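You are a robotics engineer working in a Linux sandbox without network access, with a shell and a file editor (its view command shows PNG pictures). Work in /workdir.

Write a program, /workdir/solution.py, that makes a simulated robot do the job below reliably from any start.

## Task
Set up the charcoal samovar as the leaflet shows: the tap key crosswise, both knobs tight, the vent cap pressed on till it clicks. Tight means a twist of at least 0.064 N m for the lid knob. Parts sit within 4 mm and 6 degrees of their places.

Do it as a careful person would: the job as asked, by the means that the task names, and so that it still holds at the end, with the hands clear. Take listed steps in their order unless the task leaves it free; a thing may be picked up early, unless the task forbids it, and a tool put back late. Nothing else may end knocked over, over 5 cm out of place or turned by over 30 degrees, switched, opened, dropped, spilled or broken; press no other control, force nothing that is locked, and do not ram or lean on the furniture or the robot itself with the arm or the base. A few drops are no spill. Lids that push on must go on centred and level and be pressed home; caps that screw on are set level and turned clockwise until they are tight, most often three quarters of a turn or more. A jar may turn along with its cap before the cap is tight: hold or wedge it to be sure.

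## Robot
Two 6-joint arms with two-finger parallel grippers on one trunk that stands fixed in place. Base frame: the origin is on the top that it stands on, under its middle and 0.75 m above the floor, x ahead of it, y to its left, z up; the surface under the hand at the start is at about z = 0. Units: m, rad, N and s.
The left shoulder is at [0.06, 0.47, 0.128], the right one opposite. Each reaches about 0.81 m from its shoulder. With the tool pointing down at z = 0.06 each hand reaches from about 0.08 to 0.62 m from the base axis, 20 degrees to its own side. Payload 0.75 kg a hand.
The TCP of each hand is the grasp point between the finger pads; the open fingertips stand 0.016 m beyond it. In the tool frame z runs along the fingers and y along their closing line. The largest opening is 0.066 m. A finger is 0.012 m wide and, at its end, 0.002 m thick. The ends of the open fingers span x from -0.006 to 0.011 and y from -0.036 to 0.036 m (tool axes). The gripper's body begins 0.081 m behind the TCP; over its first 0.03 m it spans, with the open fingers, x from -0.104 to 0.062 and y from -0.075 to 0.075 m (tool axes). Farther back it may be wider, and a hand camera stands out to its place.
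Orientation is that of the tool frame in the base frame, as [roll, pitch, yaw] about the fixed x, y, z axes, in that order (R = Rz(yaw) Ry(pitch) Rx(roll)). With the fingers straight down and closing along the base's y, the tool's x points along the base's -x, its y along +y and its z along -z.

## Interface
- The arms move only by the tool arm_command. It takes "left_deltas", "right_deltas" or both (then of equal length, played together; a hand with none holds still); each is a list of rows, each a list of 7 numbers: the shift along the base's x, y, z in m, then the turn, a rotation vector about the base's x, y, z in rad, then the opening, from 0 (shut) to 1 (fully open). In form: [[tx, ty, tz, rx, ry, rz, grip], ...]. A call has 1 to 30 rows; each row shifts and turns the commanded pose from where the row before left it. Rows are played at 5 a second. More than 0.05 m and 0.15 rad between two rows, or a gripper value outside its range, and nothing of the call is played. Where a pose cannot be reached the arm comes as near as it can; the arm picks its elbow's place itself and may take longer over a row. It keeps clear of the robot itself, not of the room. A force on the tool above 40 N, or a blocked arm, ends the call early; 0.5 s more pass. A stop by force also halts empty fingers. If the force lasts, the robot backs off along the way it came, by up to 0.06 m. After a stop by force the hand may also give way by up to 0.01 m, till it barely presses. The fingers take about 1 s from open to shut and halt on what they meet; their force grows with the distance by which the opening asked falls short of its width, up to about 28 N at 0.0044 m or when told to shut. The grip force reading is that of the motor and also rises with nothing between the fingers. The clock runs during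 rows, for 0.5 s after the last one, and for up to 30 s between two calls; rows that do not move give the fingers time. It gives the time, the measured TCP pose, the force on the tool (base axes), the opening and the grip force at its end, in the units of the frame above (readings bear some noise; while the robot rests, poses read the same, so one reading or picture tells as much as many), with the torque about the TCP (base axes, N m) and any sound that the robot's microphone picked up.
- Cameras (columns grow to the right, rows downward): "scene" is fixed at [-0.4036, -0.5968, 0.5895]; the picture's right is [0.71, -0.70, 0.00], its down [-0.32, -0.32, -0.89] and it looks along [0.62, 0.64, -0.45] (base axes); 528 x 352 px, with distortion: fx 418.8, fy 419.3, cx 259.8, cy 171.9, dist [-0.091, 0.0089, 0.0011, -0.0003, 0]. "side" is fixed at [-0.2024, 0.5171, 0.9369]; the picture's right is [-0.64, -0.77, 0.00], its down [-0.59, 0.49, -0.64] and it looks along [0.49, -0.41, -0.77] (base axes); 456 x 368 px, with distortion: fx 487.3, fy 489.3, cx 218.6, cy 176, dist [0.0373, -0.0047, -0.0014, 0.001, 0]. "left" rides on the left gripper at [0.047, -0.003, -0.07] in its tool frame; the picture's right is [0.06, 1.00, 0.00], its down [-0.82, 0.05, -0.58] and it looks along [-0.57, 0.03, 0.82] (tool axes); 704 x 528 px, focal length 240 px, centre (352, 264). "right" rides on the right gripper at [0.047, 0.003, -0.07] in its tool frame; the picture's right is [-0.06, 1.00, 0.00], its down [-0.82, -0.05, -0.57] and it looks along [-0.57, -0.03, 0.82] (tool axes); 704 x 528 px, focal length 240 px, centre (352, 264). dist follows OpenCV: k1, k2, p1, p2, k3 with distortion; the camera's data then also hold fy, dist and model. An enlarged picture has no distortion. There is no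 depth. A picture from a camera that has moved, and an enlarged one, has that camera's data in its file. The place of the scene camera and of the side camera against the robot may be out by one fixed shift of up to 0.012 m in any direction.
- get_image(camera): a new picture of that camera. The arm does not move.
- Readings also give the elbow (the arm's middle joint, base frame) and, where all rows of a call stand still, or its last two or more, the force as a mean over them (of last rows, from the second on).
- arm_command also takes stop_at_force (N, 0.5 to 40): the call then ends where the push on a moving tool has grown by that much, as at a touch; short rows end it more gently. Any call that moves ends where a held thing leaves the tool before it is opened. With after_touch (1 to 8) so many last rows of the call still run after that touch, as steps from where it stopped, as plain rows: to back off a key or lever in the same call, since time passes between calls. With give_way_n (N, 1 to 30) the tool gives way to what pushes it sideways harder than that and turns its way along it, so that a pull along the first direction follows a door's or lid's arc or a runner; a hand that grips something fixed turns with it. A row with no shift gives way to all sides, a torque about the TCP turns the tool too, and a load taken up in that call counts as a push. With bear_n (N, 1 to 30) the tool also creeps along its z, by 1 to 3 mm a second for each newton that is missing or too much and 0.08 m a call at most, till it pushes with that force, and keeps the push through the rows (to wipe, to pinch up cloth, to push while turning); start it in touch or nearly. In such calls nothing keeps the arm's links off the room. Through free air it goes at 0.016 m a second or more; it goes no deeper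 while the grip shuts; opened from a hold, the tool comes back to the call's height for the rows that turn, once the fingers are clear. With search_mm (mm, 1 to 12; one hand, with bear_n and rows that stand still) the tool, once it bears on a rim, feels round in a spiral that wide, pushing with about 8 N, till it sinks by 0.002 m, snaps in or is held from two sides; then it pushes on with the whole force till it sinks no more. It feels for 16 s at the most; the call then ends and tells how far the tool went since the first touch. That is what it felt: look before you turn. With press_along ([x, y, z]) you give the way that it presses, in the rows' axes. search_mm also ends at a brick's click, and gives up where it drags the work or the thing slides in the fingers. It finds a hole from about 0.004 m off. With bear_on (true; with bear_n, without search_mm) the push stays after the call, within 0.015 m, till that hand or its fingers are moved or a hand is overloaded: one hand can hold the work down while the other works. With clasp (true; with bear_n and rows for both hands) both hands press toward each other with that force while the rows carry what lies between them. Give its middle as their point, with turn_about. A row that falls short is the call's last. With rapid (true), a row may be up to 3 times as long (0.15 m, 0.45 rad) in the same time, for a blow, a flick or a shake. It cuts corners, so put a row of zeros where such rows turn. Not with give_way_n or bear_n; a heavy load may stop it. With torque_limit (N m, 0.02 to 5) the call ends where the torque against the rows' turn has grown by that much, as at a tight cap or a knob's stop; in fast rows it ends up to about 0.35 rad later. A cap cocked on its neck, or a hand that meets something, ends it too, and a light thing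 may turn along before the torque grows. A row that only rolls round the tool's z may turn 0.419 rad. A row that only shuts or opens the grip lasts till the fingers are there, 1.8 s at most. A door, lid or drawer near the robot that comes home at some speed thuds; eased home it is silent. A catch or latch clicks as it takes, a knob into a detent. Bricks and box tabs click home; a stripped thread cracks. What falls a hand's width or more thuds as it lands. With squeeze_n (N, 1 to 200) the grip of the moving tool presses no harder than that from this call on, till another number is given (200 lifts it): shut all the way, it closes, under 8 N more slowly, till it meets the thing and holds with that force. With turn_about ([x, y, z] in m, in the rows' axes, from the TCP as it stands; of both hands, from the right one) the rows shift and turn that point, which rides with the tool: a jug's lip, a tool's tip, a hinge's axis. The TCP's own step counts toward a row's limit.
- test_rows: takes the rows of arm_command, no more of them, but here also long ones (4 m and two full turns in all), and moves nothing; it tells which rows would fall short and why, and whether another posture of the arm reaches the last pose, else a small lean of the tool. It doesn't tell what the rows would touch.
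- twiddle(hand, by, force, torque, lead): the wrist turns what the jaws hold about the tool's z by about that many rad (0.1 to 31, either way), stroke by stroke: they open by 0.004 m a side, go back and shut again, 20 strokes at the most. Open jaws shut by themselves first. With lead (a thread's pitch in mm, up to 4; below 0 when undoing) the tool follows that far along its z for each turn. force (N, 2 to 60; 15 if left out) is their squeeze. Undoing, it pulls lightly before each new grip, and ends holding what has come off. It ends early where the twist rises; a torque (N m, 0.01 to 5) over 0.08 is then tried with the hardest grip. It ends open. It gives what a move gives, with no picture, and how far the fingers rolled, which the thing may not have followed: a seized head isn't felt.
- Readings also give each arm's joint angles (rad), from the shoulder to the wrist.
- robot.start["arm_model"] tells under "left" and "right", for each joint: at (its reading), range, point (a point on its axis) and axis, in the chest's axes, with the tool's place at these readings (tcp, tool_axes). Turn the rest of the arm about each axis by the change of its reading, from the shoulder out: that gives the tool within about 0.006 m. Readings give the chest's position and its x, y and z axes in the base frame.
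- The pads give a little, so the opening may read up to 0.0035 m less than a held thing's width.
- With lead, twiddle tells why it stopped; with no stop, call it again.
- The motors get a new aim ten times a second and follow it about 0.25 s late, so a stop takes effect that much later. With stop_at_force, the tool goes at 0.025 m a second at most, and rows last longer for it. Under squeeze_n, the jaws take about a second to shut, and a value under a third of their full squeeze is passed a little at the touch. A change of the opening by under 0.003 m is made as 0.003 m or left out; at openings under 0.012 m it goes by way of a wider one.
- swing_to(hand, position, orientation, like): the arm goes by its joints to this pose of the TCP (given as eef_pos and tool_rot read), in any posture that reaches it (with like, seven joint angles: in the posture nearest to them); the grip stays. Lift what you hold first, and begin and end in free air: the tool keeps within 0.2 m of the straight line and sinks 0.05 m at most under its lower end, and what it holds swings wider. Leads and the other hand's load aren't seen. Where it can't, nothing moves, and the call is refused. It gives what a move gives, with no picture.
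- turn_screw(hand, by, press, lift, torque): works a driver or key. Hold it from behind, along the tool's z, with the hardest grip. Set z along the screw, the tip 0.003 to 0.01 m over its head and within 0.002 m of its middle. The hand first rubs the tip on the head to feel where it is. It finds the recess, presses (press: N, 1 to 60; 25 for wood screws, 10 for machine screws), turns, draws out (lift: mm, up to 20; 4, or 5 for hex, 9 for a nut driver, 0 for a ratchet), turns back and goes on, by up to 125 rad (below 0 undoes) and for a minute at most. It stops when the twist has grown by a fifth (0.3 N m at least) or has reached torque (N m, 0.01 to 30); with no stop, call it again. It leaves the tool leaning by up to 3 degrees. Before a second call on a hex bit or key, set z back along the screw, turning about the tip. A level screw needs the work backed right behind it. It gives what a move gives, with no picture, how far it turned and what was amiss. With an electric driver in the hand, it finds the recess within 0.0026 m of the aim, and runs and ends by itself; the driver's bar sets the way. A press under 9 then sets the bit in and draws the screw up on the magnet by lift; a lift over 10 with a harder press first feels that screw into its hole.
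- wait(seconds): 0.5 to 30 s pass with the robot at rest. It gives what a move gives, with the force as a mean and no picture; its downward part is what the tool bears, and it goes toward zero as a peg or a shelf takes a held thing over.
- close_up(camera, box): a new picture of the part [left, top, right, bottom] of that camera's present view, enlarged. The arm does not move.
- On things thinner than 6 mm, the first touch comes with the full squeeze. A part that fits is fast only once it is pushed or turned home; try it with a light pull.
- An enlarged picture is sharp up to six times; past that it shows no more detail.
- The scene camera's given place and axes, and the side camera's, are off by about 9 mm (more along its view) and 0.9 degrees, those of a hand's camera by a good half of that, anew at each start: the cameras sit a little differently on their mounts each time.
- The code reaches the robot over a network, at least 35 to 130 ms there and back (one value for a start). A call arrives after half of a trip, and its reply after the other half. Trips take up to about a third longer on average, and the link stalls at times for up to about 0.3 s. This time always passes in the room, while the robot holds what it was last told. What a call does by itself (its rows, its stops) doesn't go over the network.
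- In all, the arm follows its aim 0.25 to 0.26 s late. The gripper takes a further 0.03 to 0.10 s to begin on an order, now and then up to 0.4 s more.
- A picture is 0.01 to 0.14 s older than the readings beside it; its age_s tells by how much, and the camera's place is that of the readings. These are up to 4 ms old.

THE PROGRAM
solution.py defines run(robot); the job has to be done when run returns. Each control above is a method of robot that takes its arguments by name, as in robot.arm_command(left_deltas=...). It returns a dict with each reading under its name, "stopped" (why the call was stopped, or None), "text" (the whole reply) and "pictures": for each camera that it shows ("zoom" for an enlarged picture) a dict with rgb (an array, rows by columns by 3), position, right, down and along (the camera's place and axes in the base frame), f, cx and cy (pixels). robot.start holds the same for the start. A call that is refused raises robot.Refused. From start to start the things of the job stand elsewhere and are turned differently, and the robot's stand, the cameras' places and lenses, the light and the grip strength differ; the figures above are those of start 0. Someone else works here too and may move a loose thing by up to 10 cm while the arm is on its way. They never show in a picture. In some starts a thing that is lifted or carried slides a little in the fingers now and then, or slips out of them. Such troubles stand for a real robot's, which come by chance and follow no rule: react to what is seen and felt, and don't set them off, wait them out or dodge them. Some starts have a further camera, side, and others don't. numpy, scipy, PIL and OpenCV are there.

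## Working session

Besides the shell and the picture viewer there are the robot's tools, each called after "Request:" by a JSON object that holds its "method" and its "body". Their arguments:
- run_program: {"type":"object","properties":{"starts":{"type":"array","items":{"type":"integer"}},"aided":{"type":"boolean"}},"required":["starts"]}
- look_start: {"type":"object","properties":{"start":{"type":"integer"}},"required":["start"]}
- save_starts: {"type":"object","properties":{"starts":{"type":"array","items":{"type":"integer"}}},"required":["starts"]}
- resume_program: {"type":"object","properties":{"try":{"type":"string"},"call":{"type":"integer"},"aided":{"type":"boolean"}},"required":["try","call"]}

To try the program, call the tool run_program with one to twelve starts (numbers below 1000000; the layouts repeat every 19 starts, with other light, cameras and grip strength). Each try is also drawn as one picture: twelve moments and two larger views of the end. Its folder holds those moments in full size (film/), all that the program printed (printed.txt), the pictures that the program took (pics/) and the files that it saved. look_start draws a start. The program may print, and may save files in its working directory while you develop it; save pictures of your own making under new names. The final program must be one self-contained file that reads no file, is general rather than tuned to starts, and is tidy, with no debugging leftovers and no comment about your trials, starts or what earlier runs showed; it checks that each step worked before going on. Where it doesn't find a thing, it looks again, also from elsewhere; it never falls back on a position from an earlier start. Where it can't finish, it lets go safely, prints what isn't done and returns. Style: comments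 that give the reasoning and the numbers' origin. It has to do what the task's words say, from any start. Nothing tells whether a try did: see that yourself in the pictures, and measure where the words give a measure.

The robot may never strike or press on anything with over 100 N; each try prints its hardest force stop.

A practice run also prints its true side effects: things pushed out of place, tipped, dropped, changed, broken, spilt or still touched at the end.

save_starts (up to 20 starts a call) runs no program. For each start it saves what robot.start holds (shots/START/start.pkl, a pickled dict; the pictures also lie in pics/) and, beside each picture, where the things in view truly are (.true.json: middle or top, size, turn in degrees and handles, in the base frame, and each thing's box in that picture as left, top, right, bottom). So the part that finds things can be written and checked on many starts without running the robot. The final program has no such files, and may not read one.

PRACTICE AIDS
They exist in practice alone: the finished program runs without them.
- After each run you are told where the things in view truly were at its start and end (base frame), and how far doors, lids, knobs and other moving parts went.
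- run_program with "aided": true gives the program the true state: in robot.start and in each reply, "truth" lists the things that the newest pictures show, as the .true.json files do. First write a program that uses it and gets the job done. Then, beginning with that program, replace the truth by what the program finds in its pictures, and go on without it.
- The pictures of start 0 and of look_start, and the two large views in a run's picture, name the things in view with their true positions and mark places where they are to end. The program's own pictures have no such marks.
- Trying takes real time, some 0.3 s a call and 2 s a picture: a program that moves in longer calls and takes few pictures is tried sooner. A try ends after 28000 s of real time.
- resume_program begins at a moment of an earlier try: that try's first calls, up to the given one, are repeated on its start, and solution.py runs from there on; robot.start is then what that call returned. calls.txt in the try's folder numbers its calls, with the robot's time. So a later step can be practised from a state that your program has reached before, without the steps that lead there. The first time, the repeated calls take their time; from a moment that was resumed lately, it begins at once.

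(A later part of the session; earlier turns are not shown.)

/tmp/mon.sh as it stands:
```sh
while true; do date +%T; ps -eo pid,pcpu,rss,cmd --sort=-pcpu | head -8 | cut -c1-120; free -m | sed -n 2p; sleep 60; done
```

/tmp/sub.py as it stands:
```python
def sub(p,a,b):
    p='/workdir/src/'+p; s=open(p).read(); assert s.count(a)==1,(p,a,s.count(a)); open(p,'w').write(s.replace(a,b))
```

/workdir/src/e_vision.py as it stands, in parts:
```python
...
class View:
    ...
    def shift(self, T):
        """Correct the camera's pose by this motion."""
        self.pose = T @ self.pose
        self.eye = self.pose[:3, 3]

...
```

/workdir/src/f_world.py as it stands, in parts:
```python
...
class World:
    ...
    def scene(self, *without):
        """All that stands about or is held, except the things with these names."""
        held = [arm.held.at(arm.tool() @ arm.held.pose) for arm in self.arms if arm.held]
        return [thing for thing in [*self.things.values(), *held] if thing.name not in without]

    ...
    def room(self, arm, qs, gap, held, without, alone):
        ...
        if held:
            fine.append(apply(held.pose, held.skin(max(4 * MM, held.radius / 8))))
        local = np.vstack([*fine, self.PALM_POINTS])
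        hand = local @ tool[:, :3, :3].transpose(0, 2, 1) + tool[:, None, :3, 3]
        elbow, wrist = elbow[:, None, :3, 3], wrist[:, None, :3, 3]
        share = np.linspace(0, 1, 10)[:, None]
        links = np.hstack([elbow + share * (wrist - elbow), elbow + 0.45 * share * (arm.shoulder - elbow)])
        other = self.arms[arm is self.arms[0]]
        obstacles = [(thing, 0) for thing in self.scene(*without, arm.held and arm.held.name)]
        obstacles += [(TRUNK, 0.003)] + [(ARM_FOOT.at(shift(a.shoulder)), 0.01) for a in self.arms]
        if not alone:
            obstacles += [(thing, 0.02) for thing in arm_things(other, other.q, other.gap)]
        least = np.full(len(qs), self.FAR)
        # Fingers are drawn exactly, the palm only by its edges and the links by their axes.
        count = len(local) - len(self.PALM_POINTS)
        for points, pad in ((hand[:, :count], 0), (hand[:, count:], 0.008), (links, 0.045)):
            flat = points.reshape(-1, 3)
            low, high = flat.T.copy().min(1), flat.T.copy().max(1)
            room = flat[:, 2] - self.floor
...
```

```bash
cd /workdir; cat src/h_plans.py src/i_hands.py
```

```text
# ---------------------------------------------------------------- choosing grasps

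LIFT = 0.035  # a part first goes straight up by this much: the key's stem clears its stand


class Seat:
    """Where a part belongs: on which thing, and where in that thing's frame.

    The last depth of the way down leads it in. All parts stand parallel to the samovar.
    """

    def __init__(self, base, offset, depth):
        self.base, self.offset, self.depth = base, offset, depth
        self.rise = depth + 0.012

    def pose(self, world):
        samovar = world.things[SAMOVAR.name].pose
        return shift(apply(world.things[self.base].pose, self.offset) - samovar[:3, 3]) @ samovar


class Grasps:
    """All ways to hold a part: with the closing line across its axis or, to get a small one out of a corner, along it.

    Each is the tool's pose in the part's frame. Those of one group differ only by a turn of the
    part that leaves it looking the same, so a part taken with one may be set down with another.
    """

    def __init__(self, part):
        self.part, rows = part, []
        bearings = np.arange(0, 360, 15)
        grips = [(np.eye(4), range(-105, 106, 5), *grip) for grip in part.grips]
        if part.radius < 0.025:
            grips.append((about(0, np.pi / 2), (0, 5, 10), part.centre[2] / MM, 2 * part.centre[2] / MM, 6))
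        for across, leans, height, width, cost, *allowed in grips:
            fingers = np.vstack([points + [0, side * width * MM / 2, 0]
                                 for points, side in zip(World.FINGER_POINTS, (1, -1))])
            # The pads' middle line is 2.5 mm off the TCP. Deep grips are firmer, shallow ones reach lower.
            for lean, depth, bearing in itertools.product(leans, (7, 10, 13), allowed or bearings):
                pose = (about(2, bearing * DEG) @ shift(0, 0, height * MM) @ across @ about(1, lean * DEG) @ DOWN
                        @ shift(-2.5 * MM, 0, -depth * MM))
                if part.at(inv(pose)).distance(fingers).min() > -0.6 * MM:
                    rows.append((pose, width * MM, cost + abs(lean) / 45 + (depth - 7) / 8,
                                 hash((height, lean, depth, bearing % part.symmetry))))
        self.poses, self.widths, self.costs, self.groups = map(np.array, zip(*rows))


class Station:
    """A place where an arm takes a part or sets it down, and what each grasp costs there."""

    BACK = 0.035  # the hand comes and goes along its fingers by this much

    def __init__(self, world, arm, grasps, pose, rise, graze=0):
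        self.world, self.arm, self.grasps, self.pose = world, arm, grasps, pose
        self.rise = rise    # the part goes up or comes down by this much
        self.graze = graze  # so much of the room that the fingers should have is done without
        tools = pose @ grasps.poses
        self.qs = arm.solve(np.array([tools, tools @ shift(0, 0, -0.01), tools @ shift(0, 0, -self.BACK),
                                      shift(0, 0, rise) @ tools]))
        self.rough = np.where(abs(self.qs - self.qs[0]).max((0, 2)) < 0.7, arm.strain(self.qs).max(0), np.inf)
        self.known = {}

    def best(self, members):
        """The least cost among these grasps of one group, the grasp, and the gap to open to."""
        members = members[np.isfinite(self.rough[members])]
        key = self.grasps.groups[members[0]]
            self.known[key] = self.weigh(members)

    def weigh(self, members):
        world, arm, part = self.world, self.arm, self.grasps.part
        width, options = self.grasps.widths[members[0]], []
        about_it = world.imagine(part.at(self.pose))
        for gap in sorted({min(FULL_GAP, width + extra) for extra in (0.008, 0.016, 0.03)}):
            room = about_it.clearance(arm, self.qs[:3, members].reshape(-1, 6), gap, alone=True).reshape(3, -1)
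            room += self.graze
            free = (room > 1.3 * MM).all(0)
            members, room = members[free], room[:, free]
            options += zip(self.rough[members] + tightness(room).sum(0), members, itertools.repeat(gap))
            if not len(members):
                break
        for cost, k, gap in sorted(options)[:6]:
            held = part.at(inv(self.grasps.poses[k]))
            room = world.clearance(arm, self.qs[3, k], width, held, [part.name], True)[0] + 3 * self.graze
            if not self.rise or room > 4 * MM:
                return cost, k, gap
        return np.inf, None, None


def tightness(room):
    return 3 * MM / (room + 1 * MM)


class Move:
    """One carry of a part: the arm, the part in the tool frame, where it goes, the gaps at both ends."""

    def __init__(self, cost, start, end, taken, put):
        grasps = start.grasps
        self.cost, self.arm, self.width = cost, start.arm, grasps.widths[taken[1]]
        self.grasp = grasps.poses[taken[1]]
        self.goal = end.pose @ grasps.poses[put[1]] @ inv(self.grasp)
        self.origin, self.lift, self.gaps = start.pose, start.rise, (taken[2], put[2])


def best_move(starts, ends):
    """The cheapest carry from one station to the other (given for each arm), or None."""
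    best = None
    for start, end in zip(starts, ends):
        grasps = start.grasps
        groups = [np.flatnonzero(grasps.groups == group) for group in np.intersect1d(
            *[grasps.groups[np.isfinite(station.rough)] for station in (start, end)])]
        bounds = [grasps.costs[g[0]] + start.rough[g].min() + end.rough[g].min()
                  + 5 * tightness(min(0.012, (FULL_GAP - grasps.widths[g[0]]) / 2)) for g in groups]
        found, (new, known) = 0, sorted((start, end), key=lambda station: len(station.known))
        for k in np.argsort(bounds):
            if best and (bounds[k] > best.cost or found > 12):
                break
            if any(np.isinf(station.best(groups[k])[0]) for station in (known, new)):
                continue
            taken, put = start.best(groups[k]), end.best(groups[k])
            cost = grasps.costs[groups[k][0]] + taken[0] + put[0]
            found += 1
            if cost < (best.cost if best else np.inf):
                best = Move(cost, start, end, taken, put)
    return best


def plan(world, part, goal, rise, graze=0):
    """The next carry on the part's way to its goal, and whether it gets it there.

    If no grasp fits both ends, the part goes in another way round, to be turned there; failing that it is
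    first stood, or laid another way round, on a free spot of the board.
    """
    grasps = Grasps(part)

    def stations(pose, rise, graze=0):
        return [Station(world, arm, grasps, pose, rise, graze) for arm in world.arms]

    starts, ends = stations(part.pose, max(LIFT, rise), graze), stations(goal, rise)
    for start, tried in itertools.product(starts, world.tried):  # a grasp that has failed here may fail again
        apart = between(tried, part.pose @ grasps.poses) / np.repeat([0.02, 20 * DEG], 3)
        start.rough += 1.5 * (np.linalg.norm(apart, axis=1) < 1)
    for angles in [(0,)] if part.round else [(0,), (-30, 30), (-60, 60), (-90, 90)]:
        moves = [best_move(starts, stations(goal @ about(2, angle * DEG), rise) if angle else ends) for angle in angles]
        if any(moves):
            return min(filter(None, moves), key=lambda move: move.cost), True
    board, options, skin = world.things[BOARD.name], [], part.skin(part.radius / 6)
    for tries in range(120):
        lie = part.pose if tries % 2 and tilt_of(part.pose) > 60 * DEG else np.eye(4)
        lie = about(2, world.random.uniform(-np.pi, np.pi)) @ shift(-apply(lie, part.centre)) @ lie
        points = apply(lie, skin)
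        foot = abs(points[points[:, 2] < points[:, 2].min() + 3 * MM, :2]).max(0)
        spot = board.pose @ shift(*world.random.uniform(-1, 1, 2) * (BOARD_HALF - foot - 0.015), -points[:, 2].min()) @ lie
        if min(thing.distance(apply(spot, skin)).min() for thing in world.blinds(part.name)) > 0.025:
            there = stations(spot, LIFT)
            move = best_move(starts, there)
            if move:
                onward = best_move(there, ends)  # without one, the part will need yet another spot
                options.append((move.cost + (onward.cost if onward else 100)
                                + 3 * np.linalg.norm(spot[:3, 3] - part.middle), move))
            if sum(cost < 100 for cost, _ in options) == 4:
                break
    if options:
        return min(options, key=lambda option: option[0])[1], False
    if graze < 5 * MM:  # it lies in a tight corner
        return plan(world, part, goal, rise, graze + 2.5 * MM)
    raise Trouble(f"no grasp takes the {part.name} to its place")


def plumb(arm, point):
    """Joint angles that put the TCP at a point, pointing down as steeply as the arm's reach allows."""
    toward = unit((arm.shoulder - point) * [1, 1, 0])
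    for lean in np.arange(0, 25, 0.5) * DEG:
        q = arm.solve(shift(point) @ turn(lean * np.cross(UP, toward)) @ about(2, np.arctan2(-toward[1], -toward[0])) @ DOWN)
        if q[2] > arm.low[2] + 0.1:
            return q
    raise Trouble(f"the {arm.name} arm can't reach there from above")


def handle_grasp(world, arm):
    """The arm's grasp of the samovar by the nearer handle, and its gap. It leaves the room above the lid free."""
    place = shift(-0.03, 0.104 * np.sign(arm.shoulder[1]), 0.152) @ about(1, np.pi / 2)
    grasps, pose = Grasps(HANDLE), world.things["samovar"].pose @ place
    station = Station(world, arm, grasps, pose, 0)
    station.rough += 5 * np.linalg.norm((place @ grasps.poses)[:, :3, 2] - [0, -np.sign(place[1, 3]), -0.4], axis=1)
    _, k, gap = station.weigh(np.argsort(station.rough)[:min(300, np.isfinite(station.rough).sum())])
    if k is None:
        raise Trouble(f"the {arm.name} hand has no room at the samovar's handle")
    return place @ grasps.poses[k], gap


def stroke_range(world, arm, knob):
    """The widest range of the wrist's roll in which fingers round the knob pass the chimney and all else."""
    rolls = np.arange(-2.6, 2.61, 0.1)
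    qs = np.c_[np.tile(plumb(arm, apply(knob.pose, [0, 0, 0.03]))[:5], (len(rolls), 1)), rolls]
    free = world.clearance(arm, qs, 0.031, without=[knob.name]) > 3.5 * MM
    runs = [run for run in np.split(rolls[free], np.flatnonzero(np.diff(rolls[free]) > 0.15) + 1) if len(run) > 7]
    if not runs:
        raise Trouble(f"the {arm.name} hand has no room to turn the {knob.name}")
    return max(runs, key=lambda run: len(run) - 3 * abs(run.mean()))[[0, -1]]


# ---------------------------------------------------------------- taking and setting down

class Hands:
    """Takes parts, sets them down, screws and presses them, all by sight."""

    def __init__(self, body, world, eyes):
        self.body, self.world, self.eyes = body, world, eyes
        self.move = None  # the latest that was begun

    def reach(self, arm, pose):
        """Go to a tool pose by a clear way."""
        q = arm.solve(pose)
        if not np.isfinite(q).all():
            raise Trouble(f"the {arm.name} arm can't reach there")
        self.eyes.go(arm, q)

    def sight(self, arm, part):
        """The part as this arm's own camera sees it from close by: what is left of the arm's errors drops out."""
        view = self.eyes.picture(arm, framed([part]))
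        others = self.world.blinds(part.name)
        seen = fit(part, [view], others, (3, 2, 1), doubt=(0.7 * MM, 0.5 * DEG, 0.5 * DEG))
        log(' sight', part.name, between(part.pose, seen.pose) * 1e3, agreement(seen, [view], others).mean())
        if agreement(seen, [view], others).mean() < 0.35:
            keep([view], [seen])
            raise Trouble(f"the {part.name} is no longer where it was")
        return seen

    def clasp(self, arm, part, grasp, gap):
        """Close the fingers on a part. Returns it, with its pose in the tool frame."""
        body, back = self.body, shift(0, 0, -Station.BACK)
        body.grip(arm, gap)
        self.reach(arm, part.pose @ grasp @ back)
        body.settle(arm, part.pose @ grasp @ back)
        part = self.sight(arm, part)
        if body.glide(arm, part.pose @ grasp):
            body.settle(arm, part.pose @ grasp)
        elif np.linalg.norm(between(arm.tool(), part.pose @ grasp)[:3]) > 3.5 * MM:
            raise Trouble(f"the fingers met something on their way to the {part.name}")
        log(' at', between(arm.tool(), part.pose @ grasp) * 1e3)
        held = inv(arm.tool()) @ part.pose
        body.grip(arm, 0)
        log(' gap', arm.gap * 1e3)
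        return part.at(shift(0, -apply(held, part.centre)[1], 0) @ held)  # the jaws centre it

    def withdraw(self, arm, gap):
        """Open the fingers and draw them back."""
        if arm.held:
            self.world.things[arm.held.name] = arm.held.at(arm.tool() @ arm.held.pose)
            arm.held = None
        self.body.grip(arm, gap)
        self.body.glide(arm, arm.tool() @ shift(0, 0, -Station.BACK), last=5 * MM)

    def take(self, part, move):
        arm, self.move, self.body.clicked = move.arm, move, False
        self.eyes.park(self.body.other(arm))
        held = self.clasp(arm, part, move.grasp, move.gaps[0])
        if not -5 * MM < arm.gap - move.width < 2 * MM:
            raise Trouble(f"the {part.name} wasn't gripped")
        arm.held = held
        del self.world.things[part.name]

    def measure(self, arm, seat, rises):
        """See, with both hands' cameras, how the part sits in the fingers and where its seat is."""
        other, held = self.body.other(arm), arm.held
        if not self.holds():
            raise Trouble(f"the {held.name} has slipped out of the fingers")
        # If it has slid, it has likely swung about the line between the pads.
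        pads = shift(2.5 * MM, 0, 8 * MM)
        guesses = [held.at(arm.tool() @ pads @ about(1, swing * DEG) @ inv(pads) @ held.pose)
                   for swing in (0, -12, 12, -24, 24, -36, 36)]
        shown = [guesses[0], held.at(seat.pose(self.world))]
        own = self.eyes.picture(arm, framed(shown))
        views = [own] + self.eyes.look(shown, rises, [other], [own])
        self.eyes.park(other)
        seen, merit = self.eyes.locate(guesses, seat.base, views)
        if merit < 0.4:
            raise Trouble(f"the {held.name} isn't in the hand as it should be")
        arm.held = seen.at(inv(arm.tool()) @ seen.pose)

    def put(self, move, seat):
        """Set the held part down in its seat, and let go only once it is seen to be well on its way in."""
        body, world, arm = self.body, self.world, move.arm
        spin = inv(seat.pose(world)) @ move.goal

        def tool(height):
            goal = shift(0, 0, height) @ seat.pose(world) @ spin
            if arm.held.round:  # how it is spun in the hand doesn't matter
                goal = goal @ about(2, yaw_of(move.grasp @ arm.held.pose))
            return goal @ inv(arm.held.pose)

        self.reach(arm, tool(seat.rise))
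        for _ in range(3):
            body.settle(arm, tool(seat.depth + 0.007), arm.held.pose, within=1 * MM)
            self.measure(arm, seat, (20, 20))
            body.settle(arm, tool(seat.depth + 0.004), arm.held.pose)
            log(' hover', between(arm.tool() @ arm.held.pose, tool(seat.depth + 0.004) @ arm.held.pose) * 1e3)
            try:
                # It ends just short of the seat: pushing on the parts below would shift them.
                body.glide(arm, tool(0.5 * MM), arm.held.pose, stride=3 * MM)
                log(' down', between(arm.tool() @ arm.held.pose, tool(0) @ arm.held.pose) * 1e3)
                self.measure(arm, seat, (20,))
                miss = inv(seat.pose(world) @ spin) @ arm.tool() @ arm.held.pose
                off = spin[:3, :3] @ miss[:3, 3]
                log(' miss', off * 1e3, tilt_of(miss) / DEG)
                if off[2] < max(seat.depth - 8 * MM, 4 * MM) and np.hypot(*off[:2]) < 5 * MM:
                    return self.withdraw(arm, move.gaps[1])
            finally:
                if self.holds():
                    height = tool(seat.depth + 0.007)[2, 3] - arm.tool()[2, 3]
                    body.glide(arm, shift(0, 0, height) @ arm.tool(), arm.held.pose, stride=4 * MM)
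        raise Trouble(f"the {arm.held.name} doesn't go in")

    def holds(self):
        return self.move and self.move.arm.held and self.move.arm.gap > 0.3 * self.move.width

    def let_go(self):
        """After a mishap: set what is held down where it came from, and get both hands clear."""
        body, world, move = self.body, self.world, self.move
        if self.holds():
            arm, tool = move.arm, move.origin @ move.grasp
            tool = shift(move.origin[:3, 3] - (tool @ arm.held.pose)[:3, 3]) @ tool
            self.reach(arm, shift(0, 0, move.lift) @ tool)
            body.settle(arm, shift(0, 0, move.lift) @ tool, arm.held.pose)
            body.glide(arm, tool, arm.held.pose, stride=3 * MM)
            self.withdraw(arm, move.gaps[0])
        for arm in body.arms:
            if arm.held:  # it has slipped out, and will have fallen about straight down
                lost, arm.held = arm.held.at(arm.tool() @ arm.held.pose), None
                fall = lost.middle[2] - world.floor - lost.centre[2] - 0.008
                world.things[lost.name] = lost.at(shift(0, 0, -fall) @ lost.pose, rough=True)
            if world.clearance(arm, arm.q, alone=True)[0] < 0.008:
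                self.withdraw(arm, arm.gap + 0.012)

    def carry(self, part, move, seat):
        arm = move.arm
        self.take(part, move)
        if not self.body.glide(arm, shift(0, 0, move.lift) @ arm.tool(), arm.held.pose, last=6 * MM):
            raise Trouble(f"the {part.name} doesn't come up")
        self.put(move, seat)

    def swivel(self, part, angle):
        """Turn a part about its axis where it stands."""
        grasps = Grasps(part)
        move = best_move(*[[Station(self.world, arm, grasps, part.pose @ about(2, a), 0) for arm in self.body.arms]
                           for a in (0, angle)])
        if not move:
            raise Trouble(f"no grasp turns the {part.name}")
        arm = move.arm
        log('swivel', arm.name, move.cost, 'lean', np.arccos(-move.grasp[2, 2]) / DEG, np.array(move.gaps) * 1e3)
        self.take(part, move)
        try:
            self.body.glide(arm, arm.tool() @ arm.held.pose @ about(2, angle) @ inv(arm.held.pose), arm.held.pose, last=1 * MM)
        finally:
            self.withdraw(arm, move.gaps[0])

    @contextlib.contextmanager
    def steadied(self, part):
        """While one hand holds the samovar's handle, the other, nearer to the part, may work on it.

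        The samovar is light and tall: 1.5 N sideways at its lid tip it over.
        """
        body, worker = self.body, self.eyes.nearer(part.middle)
        holder = body.other(worker)
        self.eyes.park(worker)
        grasp, gap = handle_grasp(self.world, holder)
        try:
            self.clasp(holder, self.world.things[SAMOVAR.name], grasp, gap)
            if not 0.011 < holder.gap < 0.019:
                raise Trouble("the samovar's handle wasn't gripped")
            yield worker
        finally:
            if np.linalg.norm(worker.tool()[:3, 3] - part.middle) < 0.045:
                if worker.gap > 0.004:
                    body.grip(worker, 0.036)
                q = np.r_[plumb(worker, worker.tool()[:3, 3] + 0.028 * UP)[:5], worker.q[5]]
                body.glide(worker, worker.tool(q), last=5 * MM)
            if self.world.clearance(holder, holder.q, alone=True)[0] < 0.015:
                self.withdraw(holder, gap)

    def hover(self, arm, part, height, roll):
        """Point the open hand down at a part on the lid from above. Returns the joint angles that
        put the TCP at this height over its underside."""
        def posture(part, height):
            return np.r_[plumb(arm, apply(part.pose, [0, 0, height]))[:5], roll]

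        self.body.grip(arm, 0.04)
        self.eyes.go(arm, posture(part, height + 0.025))
        self.body.settle(arm, arm.tool(posture(part, height + 0.025)))
        return posture(self.sight(arm, part), height)

    def screw(self, knob):
        """Turn a knob that stands on its stud till it is tight."""
        body = self.body

        def stroke(first, last, pace, twist):
            body.grip(arm, 0.031)
            body.roll(arm, first, 0.28)
            goal = arm.tool(np.r_[q[:5], first])
            if (abs(between(arm.tool(), goal)) > [1 * MM, 1 * MM, 2.5 * MM, 1 * DEG, 1 * DEG, 3 * DEG]).any():
                body.settle(arm, goal, within=1 * MM)
            if not 0.02 < body.grip(arm, 0) < 0.027:
                raise Trouble(f"the {knob.name} isn't between the fingers")
            at = between(arm.tool(q), arm.tool())[:3] * 1e3  # DEV
            body.bear(arm, 10)  # more than the shoulder's friction hides, so that the lid isn't lifted
            stopped = body.roll(arm, last, pace, torque_limit=twist)
            log('  stroke', body.robot.n, arm.q[5] - first, body.reply[arm.name + '_ft_torque'][2], bool(stopped), at, between(arm.tool(q), arm.tool())[:3] * 1e3, tilt_of(arm.tool() @ DOWN) / DEG, arm.gap * 1e3)
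            if not stopped:
                body.bear(arm, -10)
            return stopped

        with self.steadied(knob) as arm:
            low, high = stroke_range(self.world, arm, knob)
            middle = (low + high) / 2
            q = self.hover(arm, knob, 0.031, middle)
            body.glide(arm, arm.tool(q))
            # The knob runs freely for four turns. Its twist rises over the last half radian, to 0.1 N m,
            # and then it stops dead; the pads slip at 0.2 N m, before the thread comes to harm.
            turned = 0
            while not (stroke(low, high, 0.1, 0.05) and stroke(middle - 0.3, middle + 0.3, 0.025, 0.12)):
                turned += high - low
                if turned > 45:
                    raise Trouble(f"the {knob.name} doesn't get tight")

    def press(self, cap):
        """Press the cap, which stands on the vent, with the shut fingertips till it clicks."""
        body = self.body
        with self.steadied(cap) as arm:
            q = self.hover(arm, cap, 0.022 + 0.016, plumb(arm, cap.middle)[5])
            touch = arm.tool(q) @ shift(-2.5 * MM, 0, 0)
            body.grip(arm, 0)
            for _ in range(4):
                body.glide(arm, shift(3 * MM * UP) @ touch)
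                body.settle(arm, shift(3 * MM * UP) @ touch)
                body.glide(arm, touch)
                self.push(arm, touch)
                if body.clicked:
                    return
        raise Trouble("the vent cap doesn't click")

    def push(self, arm, touch):
        """Push down harder and harder till there is a click, and straight: a cap that is dragged sideways jams."""
        body, force = self.body, 0
        # Only the shoulder is to move. The other joints go to the middle of their bands, where they hold best.
        arm.gauge()
        slack = np.array([0.0, 1, 0, 0, 0, 0])
        body.insist(arm, [arm.aim + 0.85 * (slack - arm.slack) * arm.band(arm.q)])
        arm.slack = slack
        while not body.clicked and force < 27:
            off = between(touch, arm.tool())[:3]
            log('  press', force, off * 1e3, captruth(body))
            if np.hypot(*off[:2]) > 3 * MM or off[2] < -4 * MM:  # the fingers are sliding off
                break
            if np.hypot(*off[:2]) > 1 * MM:
                body.step(arm, np.r_[0, 0, 0, np.linalg.solve(arm.jacobian(arm.q)[:2, 3:5], -off[:2]), 0], 1)
            body.bear(arm, 3)
            force += 3
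        log('  pressed', force, between(touch, arm.tool())[:3] * 1e3, captruth(body))
        body.bear(arm, -force)
```

```bash
cd /workdir; cat src/g_eyes.py src/j_job.py
```

```text
# ---------------------------------------------------------------- looking

def framed(things):
    """Points round these things, with a margin, for a close-up to show."""
    points = np.vstack([apply(thing.pose, thing.skin(thing.radius / 3)) for thing in things])
    out = points - points.mean(0)
    return points + 0.3 * out + 0.008 * unit(out)


class Eyes:
    """Takes pictures with the hand cameras and keeps the world up to date."""

    # Postures of the left arm (the right one's are their mirror images) that show every spot of the
    # table at least four times and bend each joint enough to tell its error from the others'.
    SURVEY = np.array([
        [-1.57, 0.25, 1.09, 0.71, 1.72, -1.29], [-0.73, 0.16, 1.23, -0.75, 1.77, -1.32],
        [-0.85, 0.27, 0.91, 0.42, 1.94, -1.88], [-1.13, -0.68, 1.70, -0.20, 1.65, -1.78],
        [0.05, -0.25, 1.41, -0.29, 1.98, -1.64], [0.16, -0.65, 2.52, -0.94, 1.53, -1.24],
        [-1.40, -0.75, 2.22, 0.09, 1.69, -0.17], [-1.67, -0.01, 1.52, 0.09, 1.97, 0.28],
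        [-1.69, 0.02, 1.80, 0.14, 1.56, 1.77], [-1.50, 0.19, 1.18, 0.71, 1.61, 1.62],
        [-1.48, -0.74, 1.88, 0.46, 1.79, 1.35], [-0.01, 0.06, 1.30, -0.84, 1.97, 1.40],
        [0.17, -0.44, 2.39, -0.90, 1.81, 1.79], [-0.13, -0.72, 2.60, -0.88, 0.92, 1.73]])
    REST = np.array([-0.3, -0.7, 1.85, 0, 1.75, 0])  # folded up beside its foot, out of the way

    def __init__(self, body, world):
        self.body, self.world = body, world

    def go(self, arm, q):
        self.body.follow(arm, self.world.route(arm, q))

    def park(self, arm):
        q = self.REST * arm.mirror
        if abs(arm.q - q).max() > 0.1:
            self.go(arm, q)

    def nearer(self, point):
        return min(self.body.arms, key=lambda arm: np.linalg.norm(arm.shoulder - point))

    def picture(self, arm, points=None):
        """The whole view of the arm's camera, or a close-up of these points."""
        if points is None:
            picture = self.body.robot.get_image(camera=arm.name)["pictures"][arm.name]
        else:
            pixels = wide_pixels(arm.tool() @ arm.mount(), points)
            low, high = pixels.min(0), pixels.max(0)
            # A sixth of the picture's width is as far as enlarging helps.
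            half = np.array([4, 3]) * np.clip(((high - low) / [8, 6]).max(), 14.75, 88)
            middle = np.clip((low + high) / 2, half, [704, 528] - half)
            picture = self.body.robot.close_up(
                camera=arm.name, box=[*map(float, middle - half), *map(float, middle + half)])["pictures"]["zoom"]
        return View(arm, self.body.other(arm), picture)

    def viewpoint(self, arm, points, rise, earlier=(), bearing=None):
        """A posture from which the arm's camera sees these points well.

        It looks down at about the angle rise, and from as far round from the earlier views as it
        can. Returns how good it is and the posture.
        """
        random, count = self.world.random, 4000
        middle = (points.min(0) + points.max(0)) / 2
        nearest = max(0.13, 2.2 * np.linalg.norm(points - middle, axis=1).max())
        away = nearest + random.uniform(0, 0.16, count)
        slope = np.clip(rise + random.normal(0, 12 * DEG, count), 0, 88 * DEG)
        ways = around(np.cos(slope), random.uniform(-np.pi, np.pi, count), np.sin(slope))
        # The fingers fill the lower half of the picture, so aim with a spot in the upper half.
        cameras = (about(2, np.arctan2(ways[:, 1], ways[:, 0])) @ about(1, -np.pi / 2 - slope)
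                   @ about(2, random.uniform(-np.pi, np.pi, count))
                   @ about(0, -random.uniform(14, 32, count) * DEG) @ about(1, random.uniform(-25, 25, count) * DEG))
        cameras[:, :3, 3] = middle + away[:, None] * ways
        tools = cameras @ inv(arm.mount())
        qs = arm.solve(tools)
        # The calibration holds best with the hand pointing down, as in the survey.
        cost = ((away - nearest) / 0.15 + abs(slope - rise) / (30 * DEG) + 0.1 * abs(qs - arm.q).sum(1)
                + 1.5 * np.maximum(0, tools[:, 2, 2] + 0.7) + arm.strain(qs))
        for view in earlier:
            cost += 2.5 * (ways @ unit(view.eye - middle)) ** 4
        order = np.argsort(cost)[:min(400, np.isfinite(cost).sum())]
        things = self.world.scene(arm.held and arm.held.name)
        other = self.body.other(arm)
        best = (np.inf, None)
        for some in np.array_split(order, 16):
            if len(some) and cost[some[0]] < best[0]:
                for k in some[self.world.clearance(arm, qs[some], held=arm.held) > 0.024]:
                    if cost[k] < best[0]:
                        blocking = things + arm_things(arm, qs[k], arm.gap)[:2] + arm_things(other, other.q, other.gap)
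                        seen = in_sight(points, cameras[k], blocking)
                        best = min(best, (cost[k] + 5 * (1 - seen.mean()), qs[k]), key=lambda pair: pair[0])
        return best

    def look(self, things, rises, arms, earlier=()):
        """Close-ups of these things from several sides."""
        views = list(earlier)
        points = np.vstack([apply(t.pose, t.skin(t.radius / 3)) for t in things])
        for rise in rises:
            (cost, q), arm = min([(self.viewpoint(arm, points, rise * DEG, views), arm) for arm in arms],
                                 key=lambda choice: choice[0][0])
            if q is not None:
                self.go(arm, q)
                views.append(self.picture(arm, framed(things)))
        return views[len(earlier):]

    def look_round(self, thing, rises):
        """Close-ups of a thing by the nearer hand, with the other out of the way."""
        arm = self.nearer(thing.middle)
        self.park(self.body.other(arm))
        return self.look([thing], rises, [arm])

    def survey(self, arms):
        views = []
        for arm in arms:
            self.park(self.body.other(arm))
            for q in self.SURVEY * arm.mirror:
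                if self.world.clearance(arm, q)[0] > 0.01:
                    self.go(arm, q)
                    views.append(self.picture(arm))
        return views

    def take_stock(self, parts):
        """Calibrate the arms, then find the leaflet, the samovar, the board and these parts."""
        world, arms = self.world, self.body.arms
        # Till something is known, stay out of the room that the job's things could take up.
        world.things = {"unknown": Thing("unknown", [
            block((140, 800), (-250, 250), (0, 255)), block((340, 800), (-600, 600), (0, 265)),
            block((-100, 800), (-350, 350), (0, 100)), block((150, 800), (-600, 600), (0, 100))])}
        views = self.survey(arms)
        self.park(arms[1])
        leaflet = leaning_board(calibrate(arms, views))
        world.things = {leaflet.name: leaflet} if leaflet else {}
        samovar = self.spot(SAMOVAR, views)
        board = BOARD.at(samovar.pose @ shift(-0.035, 0, 0))
        board = fit(board, views, [samovar, *world.blinds()], (20, 12, 6, 3, 2))
        level = shift(*board.pose[:2, 3], samovar.pose[2, 3]) @ about(2, yaw_of(board.pose))
        world.floor = level[2, 3] - 0.008
        for thing in (samovar, BOARD.at(level), STAND.at(level)):
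            world.things[thing.name] = thing
        for part in parts:
            world.things[part.name] = self.sightings(part, views)[0]
        for part in sorted(parts, key=lambda part: -world.things[part.name].middle[1]):
            self.find(part.name)

    def spot(self, samovar, views):
        """The samovar, wherever these views of the table show it. Only its brass stands higher than 0.1 m."""
        others = self.world.blinds(samovar.name)
        place = Votes(views, BRASS, others, (0, -0.4, 0.1), (0.6, 0.4, 0.26), 0.008).peaks(0.075, 1)[0]
        samovar = samovar.at(shift(*place, 0.008))
        views = clearest(samovar, views, others, 8)
        samovar = fit(samovar, views, others, (25, 18, 12, 8, 5, 3), samovar.solids[:1], (15 * MM, 1 * DEG, 1 * DEG))
        samovar = spun(samovar, views[:5], others)
        if agreement(samovar, views, others, blur=0.8 * MM).mean() < 0.35:
            raise Trouble("the samovar isn't to be seen")
        return samovar.at(levelled(samovar.pose, samovar.centre))

    def sightings(self, part, views):
        """Where the part's colour shows in these views apart from what is known; likeliest first."""
        floor = self.world.floor
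        votes = Votes(views, part.colour, self.world.blinds(part.name, STAND.name), (-0.1, -0.5, floor),
                      (0.65, 0.5, floor + 2 * part.centre[2] + 0.03), np.clip(part.radius / 12, 3 * MM, 10 * MM))
        guesses = [votes.guess(part, place, floor) for place in votes.peaks(part.radius, 5)]
        return [thing for _, thing in sorted(guesses, key=lambda guess: -guess[0])]

    def inspect(self, guess):
        """The part, exactly, if it lies about where it is guessed to."""
        world = self.world
        world.things[guess.name] = guess
        views = self.look_round(guess, (70, 45, 45))
        span = 0.012 + 0.2 * guess.radius
        ground = max(world.floor + 0.005, apply(guess.pose, guess.skin(0.005))[:, 2].min() - 0.004)
        guesses = [guess, *ways_to_lie(guess, guess.middle[:2], ground)]
        thing, merit = recognise(guesses, views, world.blinds(guess.name), (span, span, 0.007))
        log(' inspect', thing.name, thing.middle * 1e3, tilt_of(thing.pose) / DEG, merit)
        return thing if merit > SURE else None

    def locate(self, guesses, base, views, spin=False):
        """A part and how sure that is, measured against the thing (named) that it sits on or is to go on.

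        Each picture is first shifted so that it agrees on that thing, so the arms' errors drop out.
        The first guess is the likely one.
        """
        world, part = self.world, guesses[0]
        if base != BOARD.name:
            others = [*world.blinds(base, part.name), part]
            tilt = FIXED if base == SAMOVAR.name else 1 * DEG
            anchor = fit(world.things[base], views, others, (4, 3, 2, 1.2), doubt=(2 * MM, tilt, 1 * DEG))
            for view in views:
                there = fit(anchor, [view], others, (1.5, 1), doubt=(0.7 * MM, FIXED, FIXED))
                view.shift(anchor.pose @ inv(there.pose))
            log(' base', base, between(world.things[base].pose, anchor.pose) * 1e3, agreement(anchor, views, others).mean())
            if agreement(anchor, views, others).mean() < 0.37:
                keep(views, [anchor])
                raise Trouble(f"the {base} is no longer where it was")
            world.things[base] = anchor
        for some in (guesses[:1], guesses):
            seen, merit = recognise(some, views, world.blinds(part.name), (0.009, 0.009, 0.007), spin)
            if merit > 0.55:
                break
        log(' locate', part.name, between(part.pose, seen.pose) * 1e3, merit)
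        keep(views, [world.things[base], seen])
        return seen, merit

    def review(self):
        """Look at the samovar again in case it was pushed. What sits on it has gone with it."""
        world = self.world
        old = world.things[SAMOVAR.name]
        views, others = self.look_round(old, (35, 35, 35)), world.blinds(old.name)
        new = search([old], views, others, (0.03, 0.03, 0))[0]
        new = fit(new, views, others, (8, 5, 3, 2, 1.2), doubt=(10 * MM, FIXED, 15 * DEG))
        log('review', between(old.pose, new.pose) * 1e3, agreement(new, views, others).mean())
        keep(views, [new])
        if agreement(new, views, others).mean() < 0.33:
            new = self.spot(old, self.survey(self.body.arms))
        for thing in list(world.things.values()):
            if thing is old or (thing.grips and thing.middle[2] > world.floor + 0.1):
                world.things[thing.name] = thing.at(new.pose @ inv(old.pose) @ thing.pose)

    def find(self, name):
        """Look closely at a part; if it isn't where it was, look for it everywhere."""
        world = self.world
        last = world.things[name]
        thing = self.inspect(last)
        for _ in range(2):
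            if not thing:
                guesses = self.sightings(last, self.survey(self.body.arms))
                thing = next(filter(None, map(self.inspect, guesses[:3])), None)
        if not thing:
            raise Trouble(f"the {name} isn't to be seen")
        world.things[name] = thing
        return thing


# ---------------------------------------------------------------- the job

KNOBS = [KNOB.at(np.eye(4), "first knob"), KNOB.at(np.eye(4), "second knob")]
LID_TOP = 0.011

# Where each part rests when it is merely set down. A knob then stands 3.5 mm over the lid.
SEATS = {
    KEY.name: Seat(SAMOVAR.name, (-SOCKET, 0, 0.093), 0.024),
    LID.name: Seat(SAMOVAR.name, (0, 0, 0.179), 0.047),
    KNOBS[0].name: Seat(LID.name, (0, -STUD, LID_TOP + 0.0035), 0.007),
    KNOBS[1].name: Seat(LID.name, (0, STUD, LID_TOP + 0.0035), 0.007),
    CAP.name: Seat(LID.name, (-VENT, 0, LID_TOP + 0.0015), 0.0075),
    CROWN.name: Seat(SAMOVAR.name, (0, 0, 0.208), 0.026),
    POT.name: Seat(CROWN.name, (0, 0, 0.032), 0.007),
    POT_LID.name: Seat(POT.name, (0, 0, 0.0683), 0.0067)}


class Job:
    """The leaflet's steps, each checked by sight before the next begins."""

    # Well within the 4 mm and 6 degrees that are asked for, and well over what the pictures can be off.
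    SHIFT, HEIGHT, TILT, TURN = 2.8 * MM, 3.4 * MM, 3.5 * DEG, 2.5 * DEG

    def __init__(self, body, world):
        self.body, self.world = body, world
        self.eyes = Eyes(body, world)
        self.hands = Hands(body, world, self.eyes)
        self.found = {}  # where each part lay at first
        self.steps = [
            ("find the parts", self.begin, None),
            ("put the tap key in crosswise", self.install, KEY.name),
            ("put the ring lid on", self.install, LID.name),
            ("screw the first knob tight", self.tighten, KNOBS[0].name),
            ("set the ring lid straight", self.install, LID.name),  # it turns a little with each knob
            ("screw the second knob tight", self.tighten, KNOBS[1].name),
            ("set the ring lid straight again", self.install, LID.name),
            ("press the vent cap on", self.click, CAP.name),
            ("see that the ring lid is still straight", self.close, LID.name),
            ("put the crown on", self.install, CROWN.name),
            ("put the teapot on", self.install, POT.name),
            ("put the teapot's lid on", self.cover, POT_LID.name),
            ("see that the tap key is still crosswise", self.install, KEY.name)]

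    def begin(self, _):
        self.eyes.take_stock([LID, CROWN, POT, POT_LID, KEY, *KNOBS, CAP])
        things = self.world.things
        for knob, found in zip(KNOBS, sorted([things[knob.name] for knob in KNOBS], key=lambda knob: knob.middle[1])):
            things[knob.name] = knob.at(found.pose)  # each goes on the stud at its own side
        self.found = {name: thing.pose for name, thing in things.items()}

    def miss(self, name):
        """The pose of a part as seen from its seat; None if it isn't thereabouts."""
        world, seat = self.world, SEATS[name]
        part = world.things[name]
        if part.rough or np.linalg.norm(part.pose[:3, 3] - seat.pose(world)[:3, 3]) > 0.03:
            return None
        guesses = [part.at(part.pose @ T) for T in about(2, np.arange(0, part.symmetry, 15) * DEG)]
        seen, merit = self.eyes.locate(guesses, seat.base, self.eyes.look_round(part, (40, 25, 25)), spin=True)
        if merit < SURE:
            return None
        world.things[name] = seen
        if seat.base == LID.name:
            # A stud under a part is hidden, but the part shows how far the lid has turned:
            # it can't stand upright within 10 mm of the stud unless it is on it.
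            lid = world.things[LID.name]
            place = apply(inv(lid.pose), seen.pose[:3, 3])
            angle = wrap(np.arctan2(place[1], place[0]) - np.arctan2(seat.offset[1], seat.offset[0]))
            if abs(angle) * STUD < 0.0095 and tilt_of(seen.pose) < self.TILT:
                log(' lid turned', angle / DEG)
                world.things[LID.name] = lid.at(lid.pose @ about(2, angle))
        miss = inv(seat.pose(world)) @ seen.pose
        log('check', name, miss[:3, 3] * 1e3, tilt_of(miss) / DEG, 0 if part.round else yaw_of(miss) / DEG)
        return miss

    def flaw(self, name):
        """How far a part is turned from right in its seat; None if it isn't seated."""
        miss, part = self.miss(name), self.world.things[name]
        if miss is None:
            self.eyes.find(name)
        elif (np.hypot(*miss[:2, 3]) < self.SHIFT and miss[2, 3] < self.HEIGHT
              and tilt_of(miss) < min(self.TILT, self.SHIFT / part.radius)):
            return 0 if part.round else wrap(yaw_of(miss) * 360 / part.symmetry) * part.symmetry / 360
        return None

    def bring(self, name, seat):
        """Carry a part to a seat, or to a spot on the board if it needs another grasp for that."""
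        world, part = self.world, self.world.things[name]
        move, final = plan(world, part, seat.pose(world), seat.rise)
        log(name, move.arm.name, final, move.cost, 'lean', np.arccos(-move.grasp[2, 2]) / DEG, np.array(move.gaps) * 1e3)
        world.tried.append(move.origin @ move.grasp)
        self.hands.carry(part, move, seat if final else self.rest(move.goal))

    def rest(self, pose):
        return Seat(BOARD.name, (inv(self.world.things[BOARD.name].pose) @ pose)[:3, 3], 0)

    def install(self, name):
        """See to it that a part is in its seat and the right way round."""
        for _ in range(6):
            turned = self.flaw(name)
            if turned is None:
                self.bring(name, SEATS[name])
            elif abs(turned) > self.TURN:
                self.hands.swivel(self.world.things[name], -turned)
            else:
                return
        raise Trouble(f"the {name} doesn't stay in its place")

    def fasten(self, name, height):
        """From now on the part is one with the lid."""
        things = self.world.things
        lid = things[LID.name]
        things[LID.name] = lid.joined(things.pop(name).at(lid.pose @ shift(*SEATS[name].offset[:2], height)))

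    def tighten(self, name):
        self.install(name)
        self.hands.screw(self.world.things[name])
        miss = self.miss(name)
        if miss is None or miss[2, 3] > -0.002:
            raise Trouble(f"the {name} has stopped short of the lid")
        self.fasten(name, LID_TOP)

    def click(self, name):
        self.install(name)
        if not self.body.clicked:
            self.hands.press(self.world.things[name])
        self.fasten(name, LID_TOP + 0.001)

    def close(self, name):
        """From now on the lid is one with the samovar: with its knobs it is the better landmark from above."""
        self.install(name)
        things = self.world.things
        things[SAMOVAR.name] = things[SAMOVAR.name].joined(things.pop(name))

    def cover(self, name):
        """Put the teapot's lid on. If the teapot has turned meanwhile, the lid comes off again to free its neck."""
        self.install(name)
        turned = self.flaw(POT.name)
        if turned is None or abs(turned) > self.TURN + 1.5 * DEG:
            self.bring(name, self.rest(self.found[name]))
            raise Trouble("the teapot has shifted")

    def attempt(self, step, name):
        """Do a step; after a mishap, look at things afresh and begin it again. Tells if it got done."""
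        for tries in range(6):
            try:
                if tries and name:
                    self.hands.let_go()
                    self.eyes.review()
                    base, things = SEATS[name].base, self.world.things
                    if base in SEATS and things[name].middle[2] < things[base].middle[2]:
                        self.install(base)
                step(name)
                return True
            except (Trouble, self.body.robot.Refused) as trouble:
                print("Mishap:", trouble)
        return False

    def work(self, first=0):
        for k, (what, step, name) in list(enumerate(self.steps))[first:]:
            if not self.attempt(step, name):
                print("Not done:", "; ".join(what for what, _, _ in self.steps[k:]))
                with contextlib.suppress(Trouble, self.body.robot.Refused):
                    self.hands.let_go()
                break
            print("Done:", what)
            save(self.body, self.world, f's{k + 1}', found=self.found)
        for arm in self.body.arms:
            with contextlib.suppress(Trouble, self.body.robot.Refused):
                self.eyes.park(arm)


def run(robot):
    body = Body(Counting(robot))
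    Job(body, World(body.arms)).work()
```

```bash
cd /workdir; cat /tmp/sub.py; cat dev/devlib.py; python3 - <<'E'
import sys; sys.path.insert(0,'/tmp')
from sub import sub
sub('src/f_world.py','''        obstacles = [(thing, 0) for thing in self.scene(*without, arm.held and arm.held.name)]
        obstacles += [(TRUNK, 0.003)] + [(ARM_FOOT.at(shift(a.shoulder)), 0.01) for a in self.arms]
''','''        obstacles = [(thing, 0) for thing in [*self.scene(*without, arm.held and arm.held.name), TRUNK]]
        obstacles += [(ARM_FOOT.at(shift(a.shoulder)), 0.01) for a in self.arms]
''')
E
python3 /tmp/t5.py; cat src/e_vision.py | head -5; ps aux | grep mon.sh | head -3
```

```text
def sub(p,a,b):
    p='/workdir/src/'+p; s=open(p).read(); assert s.count(a)==1,(p,a,s.count(a)); open(p,'w').write(s.replace(a,b))
import glob
for _f in sorted(glob.glob('/workdir/src/*.py')): exec(compile(open(_f).read(),_f,'exec'))
np.set_printoptions(precision=2,suppress=True,linewidth=200)
import pickle,os,sys,time
def save_views(views,path):
    pickle.dump([dict(arm=v.arm.name,rgb=v.rgb,focal=v.focal,centre=v.centre,q=v.q,post=[(a.name,q,g) for a,q,g in v.postures],errors={a.name:a.errors for a,_,_ in v.postures}) for v in views],open(path,'wb'))
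def load_views(path,s=0):
    st=pickle.load(open(f'/workdir/shots/{s%19}/start.pkl','rb')); A={n:Arm(n,st) for n in('left','right')}; out=[]
    for d in pickle.load(open(path,'rb')):
        for n in A: A[n].errors=d['errors'][n]
        v=View.__new__(View); v.arm=A[d['arm']]; v.rgb,v.focal,v.centre,v.q=d['rgb'],d['focal'],d['centre'],d['q']; v.postures=[(A[n],q,g) for n,q,g in d['post']]
        v.smooth=cv2.GaussianBlur(v.rgb,(0,0),.8); v.place(); out.append(v)
    return list(A.values()),out
def truth(s):
    import json
    T={}
    for f in glob.glob(f'/workdir/shots/{s%19}/pics/*.true.json'):
        d=json.load(open(f))
        for t in (d if isinstance(d,list) else d['things']): T[(t['name'],tuple(t['centre']))]=t
    return list(T.values())
def recast(arms,views):
    for arm in arms:
        grey=np.log(np.median([v.smooth[400:460,150:200] for v in views if v.arm is arm],(0,1,2))+8); arm.cast=grey-grey.mean()
NAMES={'samovar':'charcoal samovar','tap key':'tap key','ring lid':'ring lid','knob':'lid knob','vent cap':'steam vent cap','crown':'samovar crown','teapot':'small teapot','teapot lid':'small teapot lid'}
def versus(t,T,off=0):
    n=NAMES[t.name.replace('left ','').replace('right ','').replace('second ','').replace('first ','')]; sk=t.skin(.003); c=apply(t.pose,(sk.min(0)+sk.max(0))/2)-off
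    b=min([x for x in T if x['name']==n],key=lambda x:np.linalg.norm(x['centre']-c)); return (c-b['centre'])*1e3,round(tilt_of(t.pose)/DEG),b['tilt'],round(wrap(yaw_of(t.pose)-(b['yaw']+90)*DEG)/DEG)
PARTS=dict(lid=LID,crown=CROWN,pot=POT,potlid=POT_LID,key=KEY,knob1=KNOB,knob2=KNOB,cap=CAP,samovar=SAMOVAR,board=BOARD)
PROTO={t.name:t for t in (SAMOVAR,BOARD,STAND,KEY,LID,KNOB,CAP,CROWN,POT,POT_LID)}
def proto(n): return PROTO['knob' if 'knob' in n else n]
def log(*a): print(*[np.round(x,1) if isinstance(x,np.ndarray) else round(float(x),2) if isinstance(x,(float,np.floating)) else x for x in a],flush=True)
TRACE=[0]
def trace(*a):
    if TRACE[0]: log(*a)
_K=[0]
def keep(views,things):
    _K[0]+=1; save_views(views,f'k{_K[0]}.pkl'); pickle.dump(([(t.name,t.pose) for t in things],[v.pose for v in views]),open(f'k{_K[0]}t.pkl','wb'))
class Counting:
    def __init__(s,robot,start=None,n=0): s._r=robot; s.start=start or robot.start; s.n=n; s.Refused=robot.Refused
    def __getattr__(s,k):
        f=getattr(s._r,k)
        def g(**a):
            r=f(**a); s.n+=1
            if k not in('close_up','get_image','test_rows'):
                if 'out of reach' in r['text']: print('   #',s.n,[l for l in r['text'].split('\n') if 'out of reach' in l])
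                t=' | '.join(l for l in r.get('text','').split('chest axes')[-1].split('\n')[1:] if 'so far' not in l)
                if t and 'twist' not in t and 'torque' not in t: print('   #',s.n,k,t[:160].replace('\n',' | '),flush=True)
            return r
        return g
def joined(l): return [('knob' if s.radius>.016 else 'vent cap',s.at[:3,3]) for s in l.solids[4:]] if l else []
def save(b,w,tag,**extra):
    pickle.dump(dict(n=b.robot.n,start={k:v for k,v in b.robot.start.items() if k!='pictures'},floor=w.floor,things={n:t.pose for n,t in w.things.items() if n!='leaflet'},solids={n:w.things[n].solids for n in ('ring lid','samovar') if n in w.things},
      leaflet=np.vstack(w.things['leaflet'].solids[0].ends) if 'leaflet' in w.things else None,extra=extra,
      arms=[{**{k:getattr(a,k) for k in('errors','cast','q','gap','aim','slack','opening','sure')},'held':a.held and (a.held.name,a.held.pose)} for a in b.arms]),open(tag+'.state','wb')); print('saved',tag,'at call',b.robot.n,'t',b.reply['time_s'],flush=True)
def restore(robot,path):
    d=pickle.load(open(path,'rb')); b=Body(Counting(robot,d['start'],d['n']) if robot else type('R',(),dict(start=d['start']))); w=World(b.arms); w.floor=d['floor']
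    for a,x in zip(b.arms,d['arms']):
        for k,v in x.items(): setattr(a,k,v)
        if a.held: a.held=proto(a.held[0]).at(a.held[1],a.held[0])
    w.things={n:proto(n).at(p,n) for n,p in d['things'].items()}
    for n,o in d.get('joined',[]): l=w.things['ring lid']; w.things['ring lid']=l.joined(PROTO[n].at(l.pose@shift(o)))
    for n,so in d.get('solids',{}).items(): t=w.things[n]; w.things[n]=Thing(n,so,t.colour,t.tilts/DEG,t.grips,t.symmetry).at(t.pose)
    if d['leaflet'] is not None: w.things['leaflet']=Thing('leaflet',[Hull(d['leaflet']/MM)])
    return b,w,d['extra']
def pic_views(run,nums,arms,gap=.066):
    """views rebuilt from a run's pictures (other arm taken as parked)"""
    import json
    from PIL import Image
    out=[]
    for n in nums:
        f=glob.glob(f'{run}/pics/{n:03d}_*.png')[0]; d=json.load(open(f[:-3]+'json')); d=d.get('camera',d) if isinstance(d.get('camera'),dict) else d
        p=dict(d,rgb=np.array(Image.open(f).convert('RGB'))); C=np.eye(4); C[:3]=np.transpose([p[k] for k in("right","down","along","position")])
        name=[x for x in('left','right') if x in os.path.basename(f) or x==d.get('of') or x==d.get('camera') or x in str(d.get('name',''))]
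        best=None
        for a in arms:
            if name and a.name not in name: continue
            z=copy.copy(a); z.errors=np.zeros(17); z.low=z.low-.19; z.high=z.high+.06; q=z.solve(C@inv(Arm.CAMERA[a.name]))
            if np.isfinite(q).all() and (best is None or np.linalg.norm(a.shoulder-C[:3,3])<np.linalg.norm(best[0].shoulder-C[:3,3])): best=(a,q)
        a,q=best; o=arms[a is arms[0]]; a.q=q; a.gap=gap; o.q=Eyes.REST*o.mirror; out.append(View(a,o,p))
    return out
def pic_numbers(run,kind): return sorted(int(os.path.basename(f)[:3]) for k in kind for f in glob.glob(f'{run}/pics/*_{k}.png') if not os.path.basename(f).startswith('000'))

def captruth(b):
    if 'truth' not in b.reply: return ''
    T=b.robot.get_image(camera='scene')['truth']
    return [(t['name'][-3:],[round(x*1e3) for x in t['centre']],t['tilt']) for t in T if t['name'] in('steam vent cap','charcoal samovar')]
[ 66. -21.   7.] 74.69298019491005 -5.374011537017762 [310.  21.   6.] -1.5500828404457003
left -5.1 0.032100000000000004 z [-43.  20. -88.] y [-80. -54.  26.] floor 0.6 {'samovar': (49.2, 12), 'board': (18.8, 50), 'second knob': (4.0, 60), 'trunk': (-2.1, 24)}
left -6.3 0.032100000000000004 z [-39.  12. -91.] y [-80. -54.  26.] floor 1.0 {'samovar': (50.0, 12), 'board': (19.5, 54), 'second knob': (4.1, 60), 'trunk': (-3.3, 17)}
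left -6.4 0.032100000000000004 z [-43.  20. -88.] y [-80. -54.  26.] floor -2.0 {'samovar': (51.2, 12), 'board': (16.8, 47), 'second knob': (4.0, 60), 'trunk': (-3.4, 22)}
left -7.4 0.032100000000000004 z [-39.  12. -91.] y [-80. -54.  26.] floor -1.7 {'samovar': (52.0, 12), 'board': (19.0, 51), 'second knob': (4.1, 60), 'trunk': (-4.4, 15)}
right -4.6 0.032100000000000004 z [-56.  52. -64.] y [-80. -54.  26.] floor -0.7 {'board': (6.8, 12), 'second knob': (4.0, 60), 'trunk': (-1.6, 60)}
right -4.7 0.032100000000000004 z [-54.  46. -70.] y [-80. -54.  26.] floor -0.5 {'samovar': (56.3, 24), 'board': (9.8, 20), 'second knob': (4.0, 60), 'trunk': (-1.7, 53)}
right -5.0 0.032100000000000004 z [-49.  34. -80.] y [-80. -54.  26.] floor -0.0 {'samovar': (52.2, 14), 'board': (14.5, 37), 'second knob': (4.0, 60), 'trunk': (-2.0, 38)}
right -5.0 0.032100000000000004 z [-52.  40. -75.] y [-80. -54.  26.] floor -0.3 {'samovar': (54.2, 18), 'board': (12.1, 29), 'second knob': (4.0, 60), 'trunk': (-2.0, 46)}


# ---------------------------------------------------------------- pictures

class View:
agent     5952  0.0  0.1   5260  4120 ?        S    Dec27   0:00 bash /tmp/mon.sh
agent     8322  0.0  0.0   4320  2640 ?        S    01:31   0:00 grep mon.shTraceback (most recent call last):
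  File "<stdin>", line 3, in <module>
  File "/tmp/sub.py", line 2, in sub
    p='/workdir/src/'+p; s=open(p).read(); assert s.count(a)==1,(p,a,s.count(a)); open(p,'w').write(s.replace(a,b))
                           ~~~~^^^
FileNotFoundError: [Errno 2] No such file or directory: '/workdir/src/src/f_world.py'
Traceback (most recent call last):
  File "/tmp/t5.py", line 16, in <module>
    m,f=plan(w,w.things['second knob'],SEATS['second knob'].pose(w),.019); print(m.arm.name,f,m.cost,m.width,m.gaps,m.goal[:3,3]*1e3,tilt_of(m.goal)/DEG,time.time()-t0); w.things['second knob']=cap.at(m.goal)
        ~~~~^^^^^^^^^^^^^^^^^^^^^^^^^^^^^^^^^^^^^^^^^^^^^^^^^^^^^^^^^^^^^
  File "/workdir/src/h_plans.py", line 168, in plan
    return plan(world, part, goal, rise, graze + 2.5 * MM)
  File "/workdir/src/h_plans.py", line 168, in plan
    return plan(world, part, goal, rise, graze + 2.5 * MM)
  File "/workdir/src/h_plans.py", line 169, in plan
    raise Trouble(f"no grasp takes the {part.name} to its place")
devlib.Trouble: no grasp takes the second knob to its place
```

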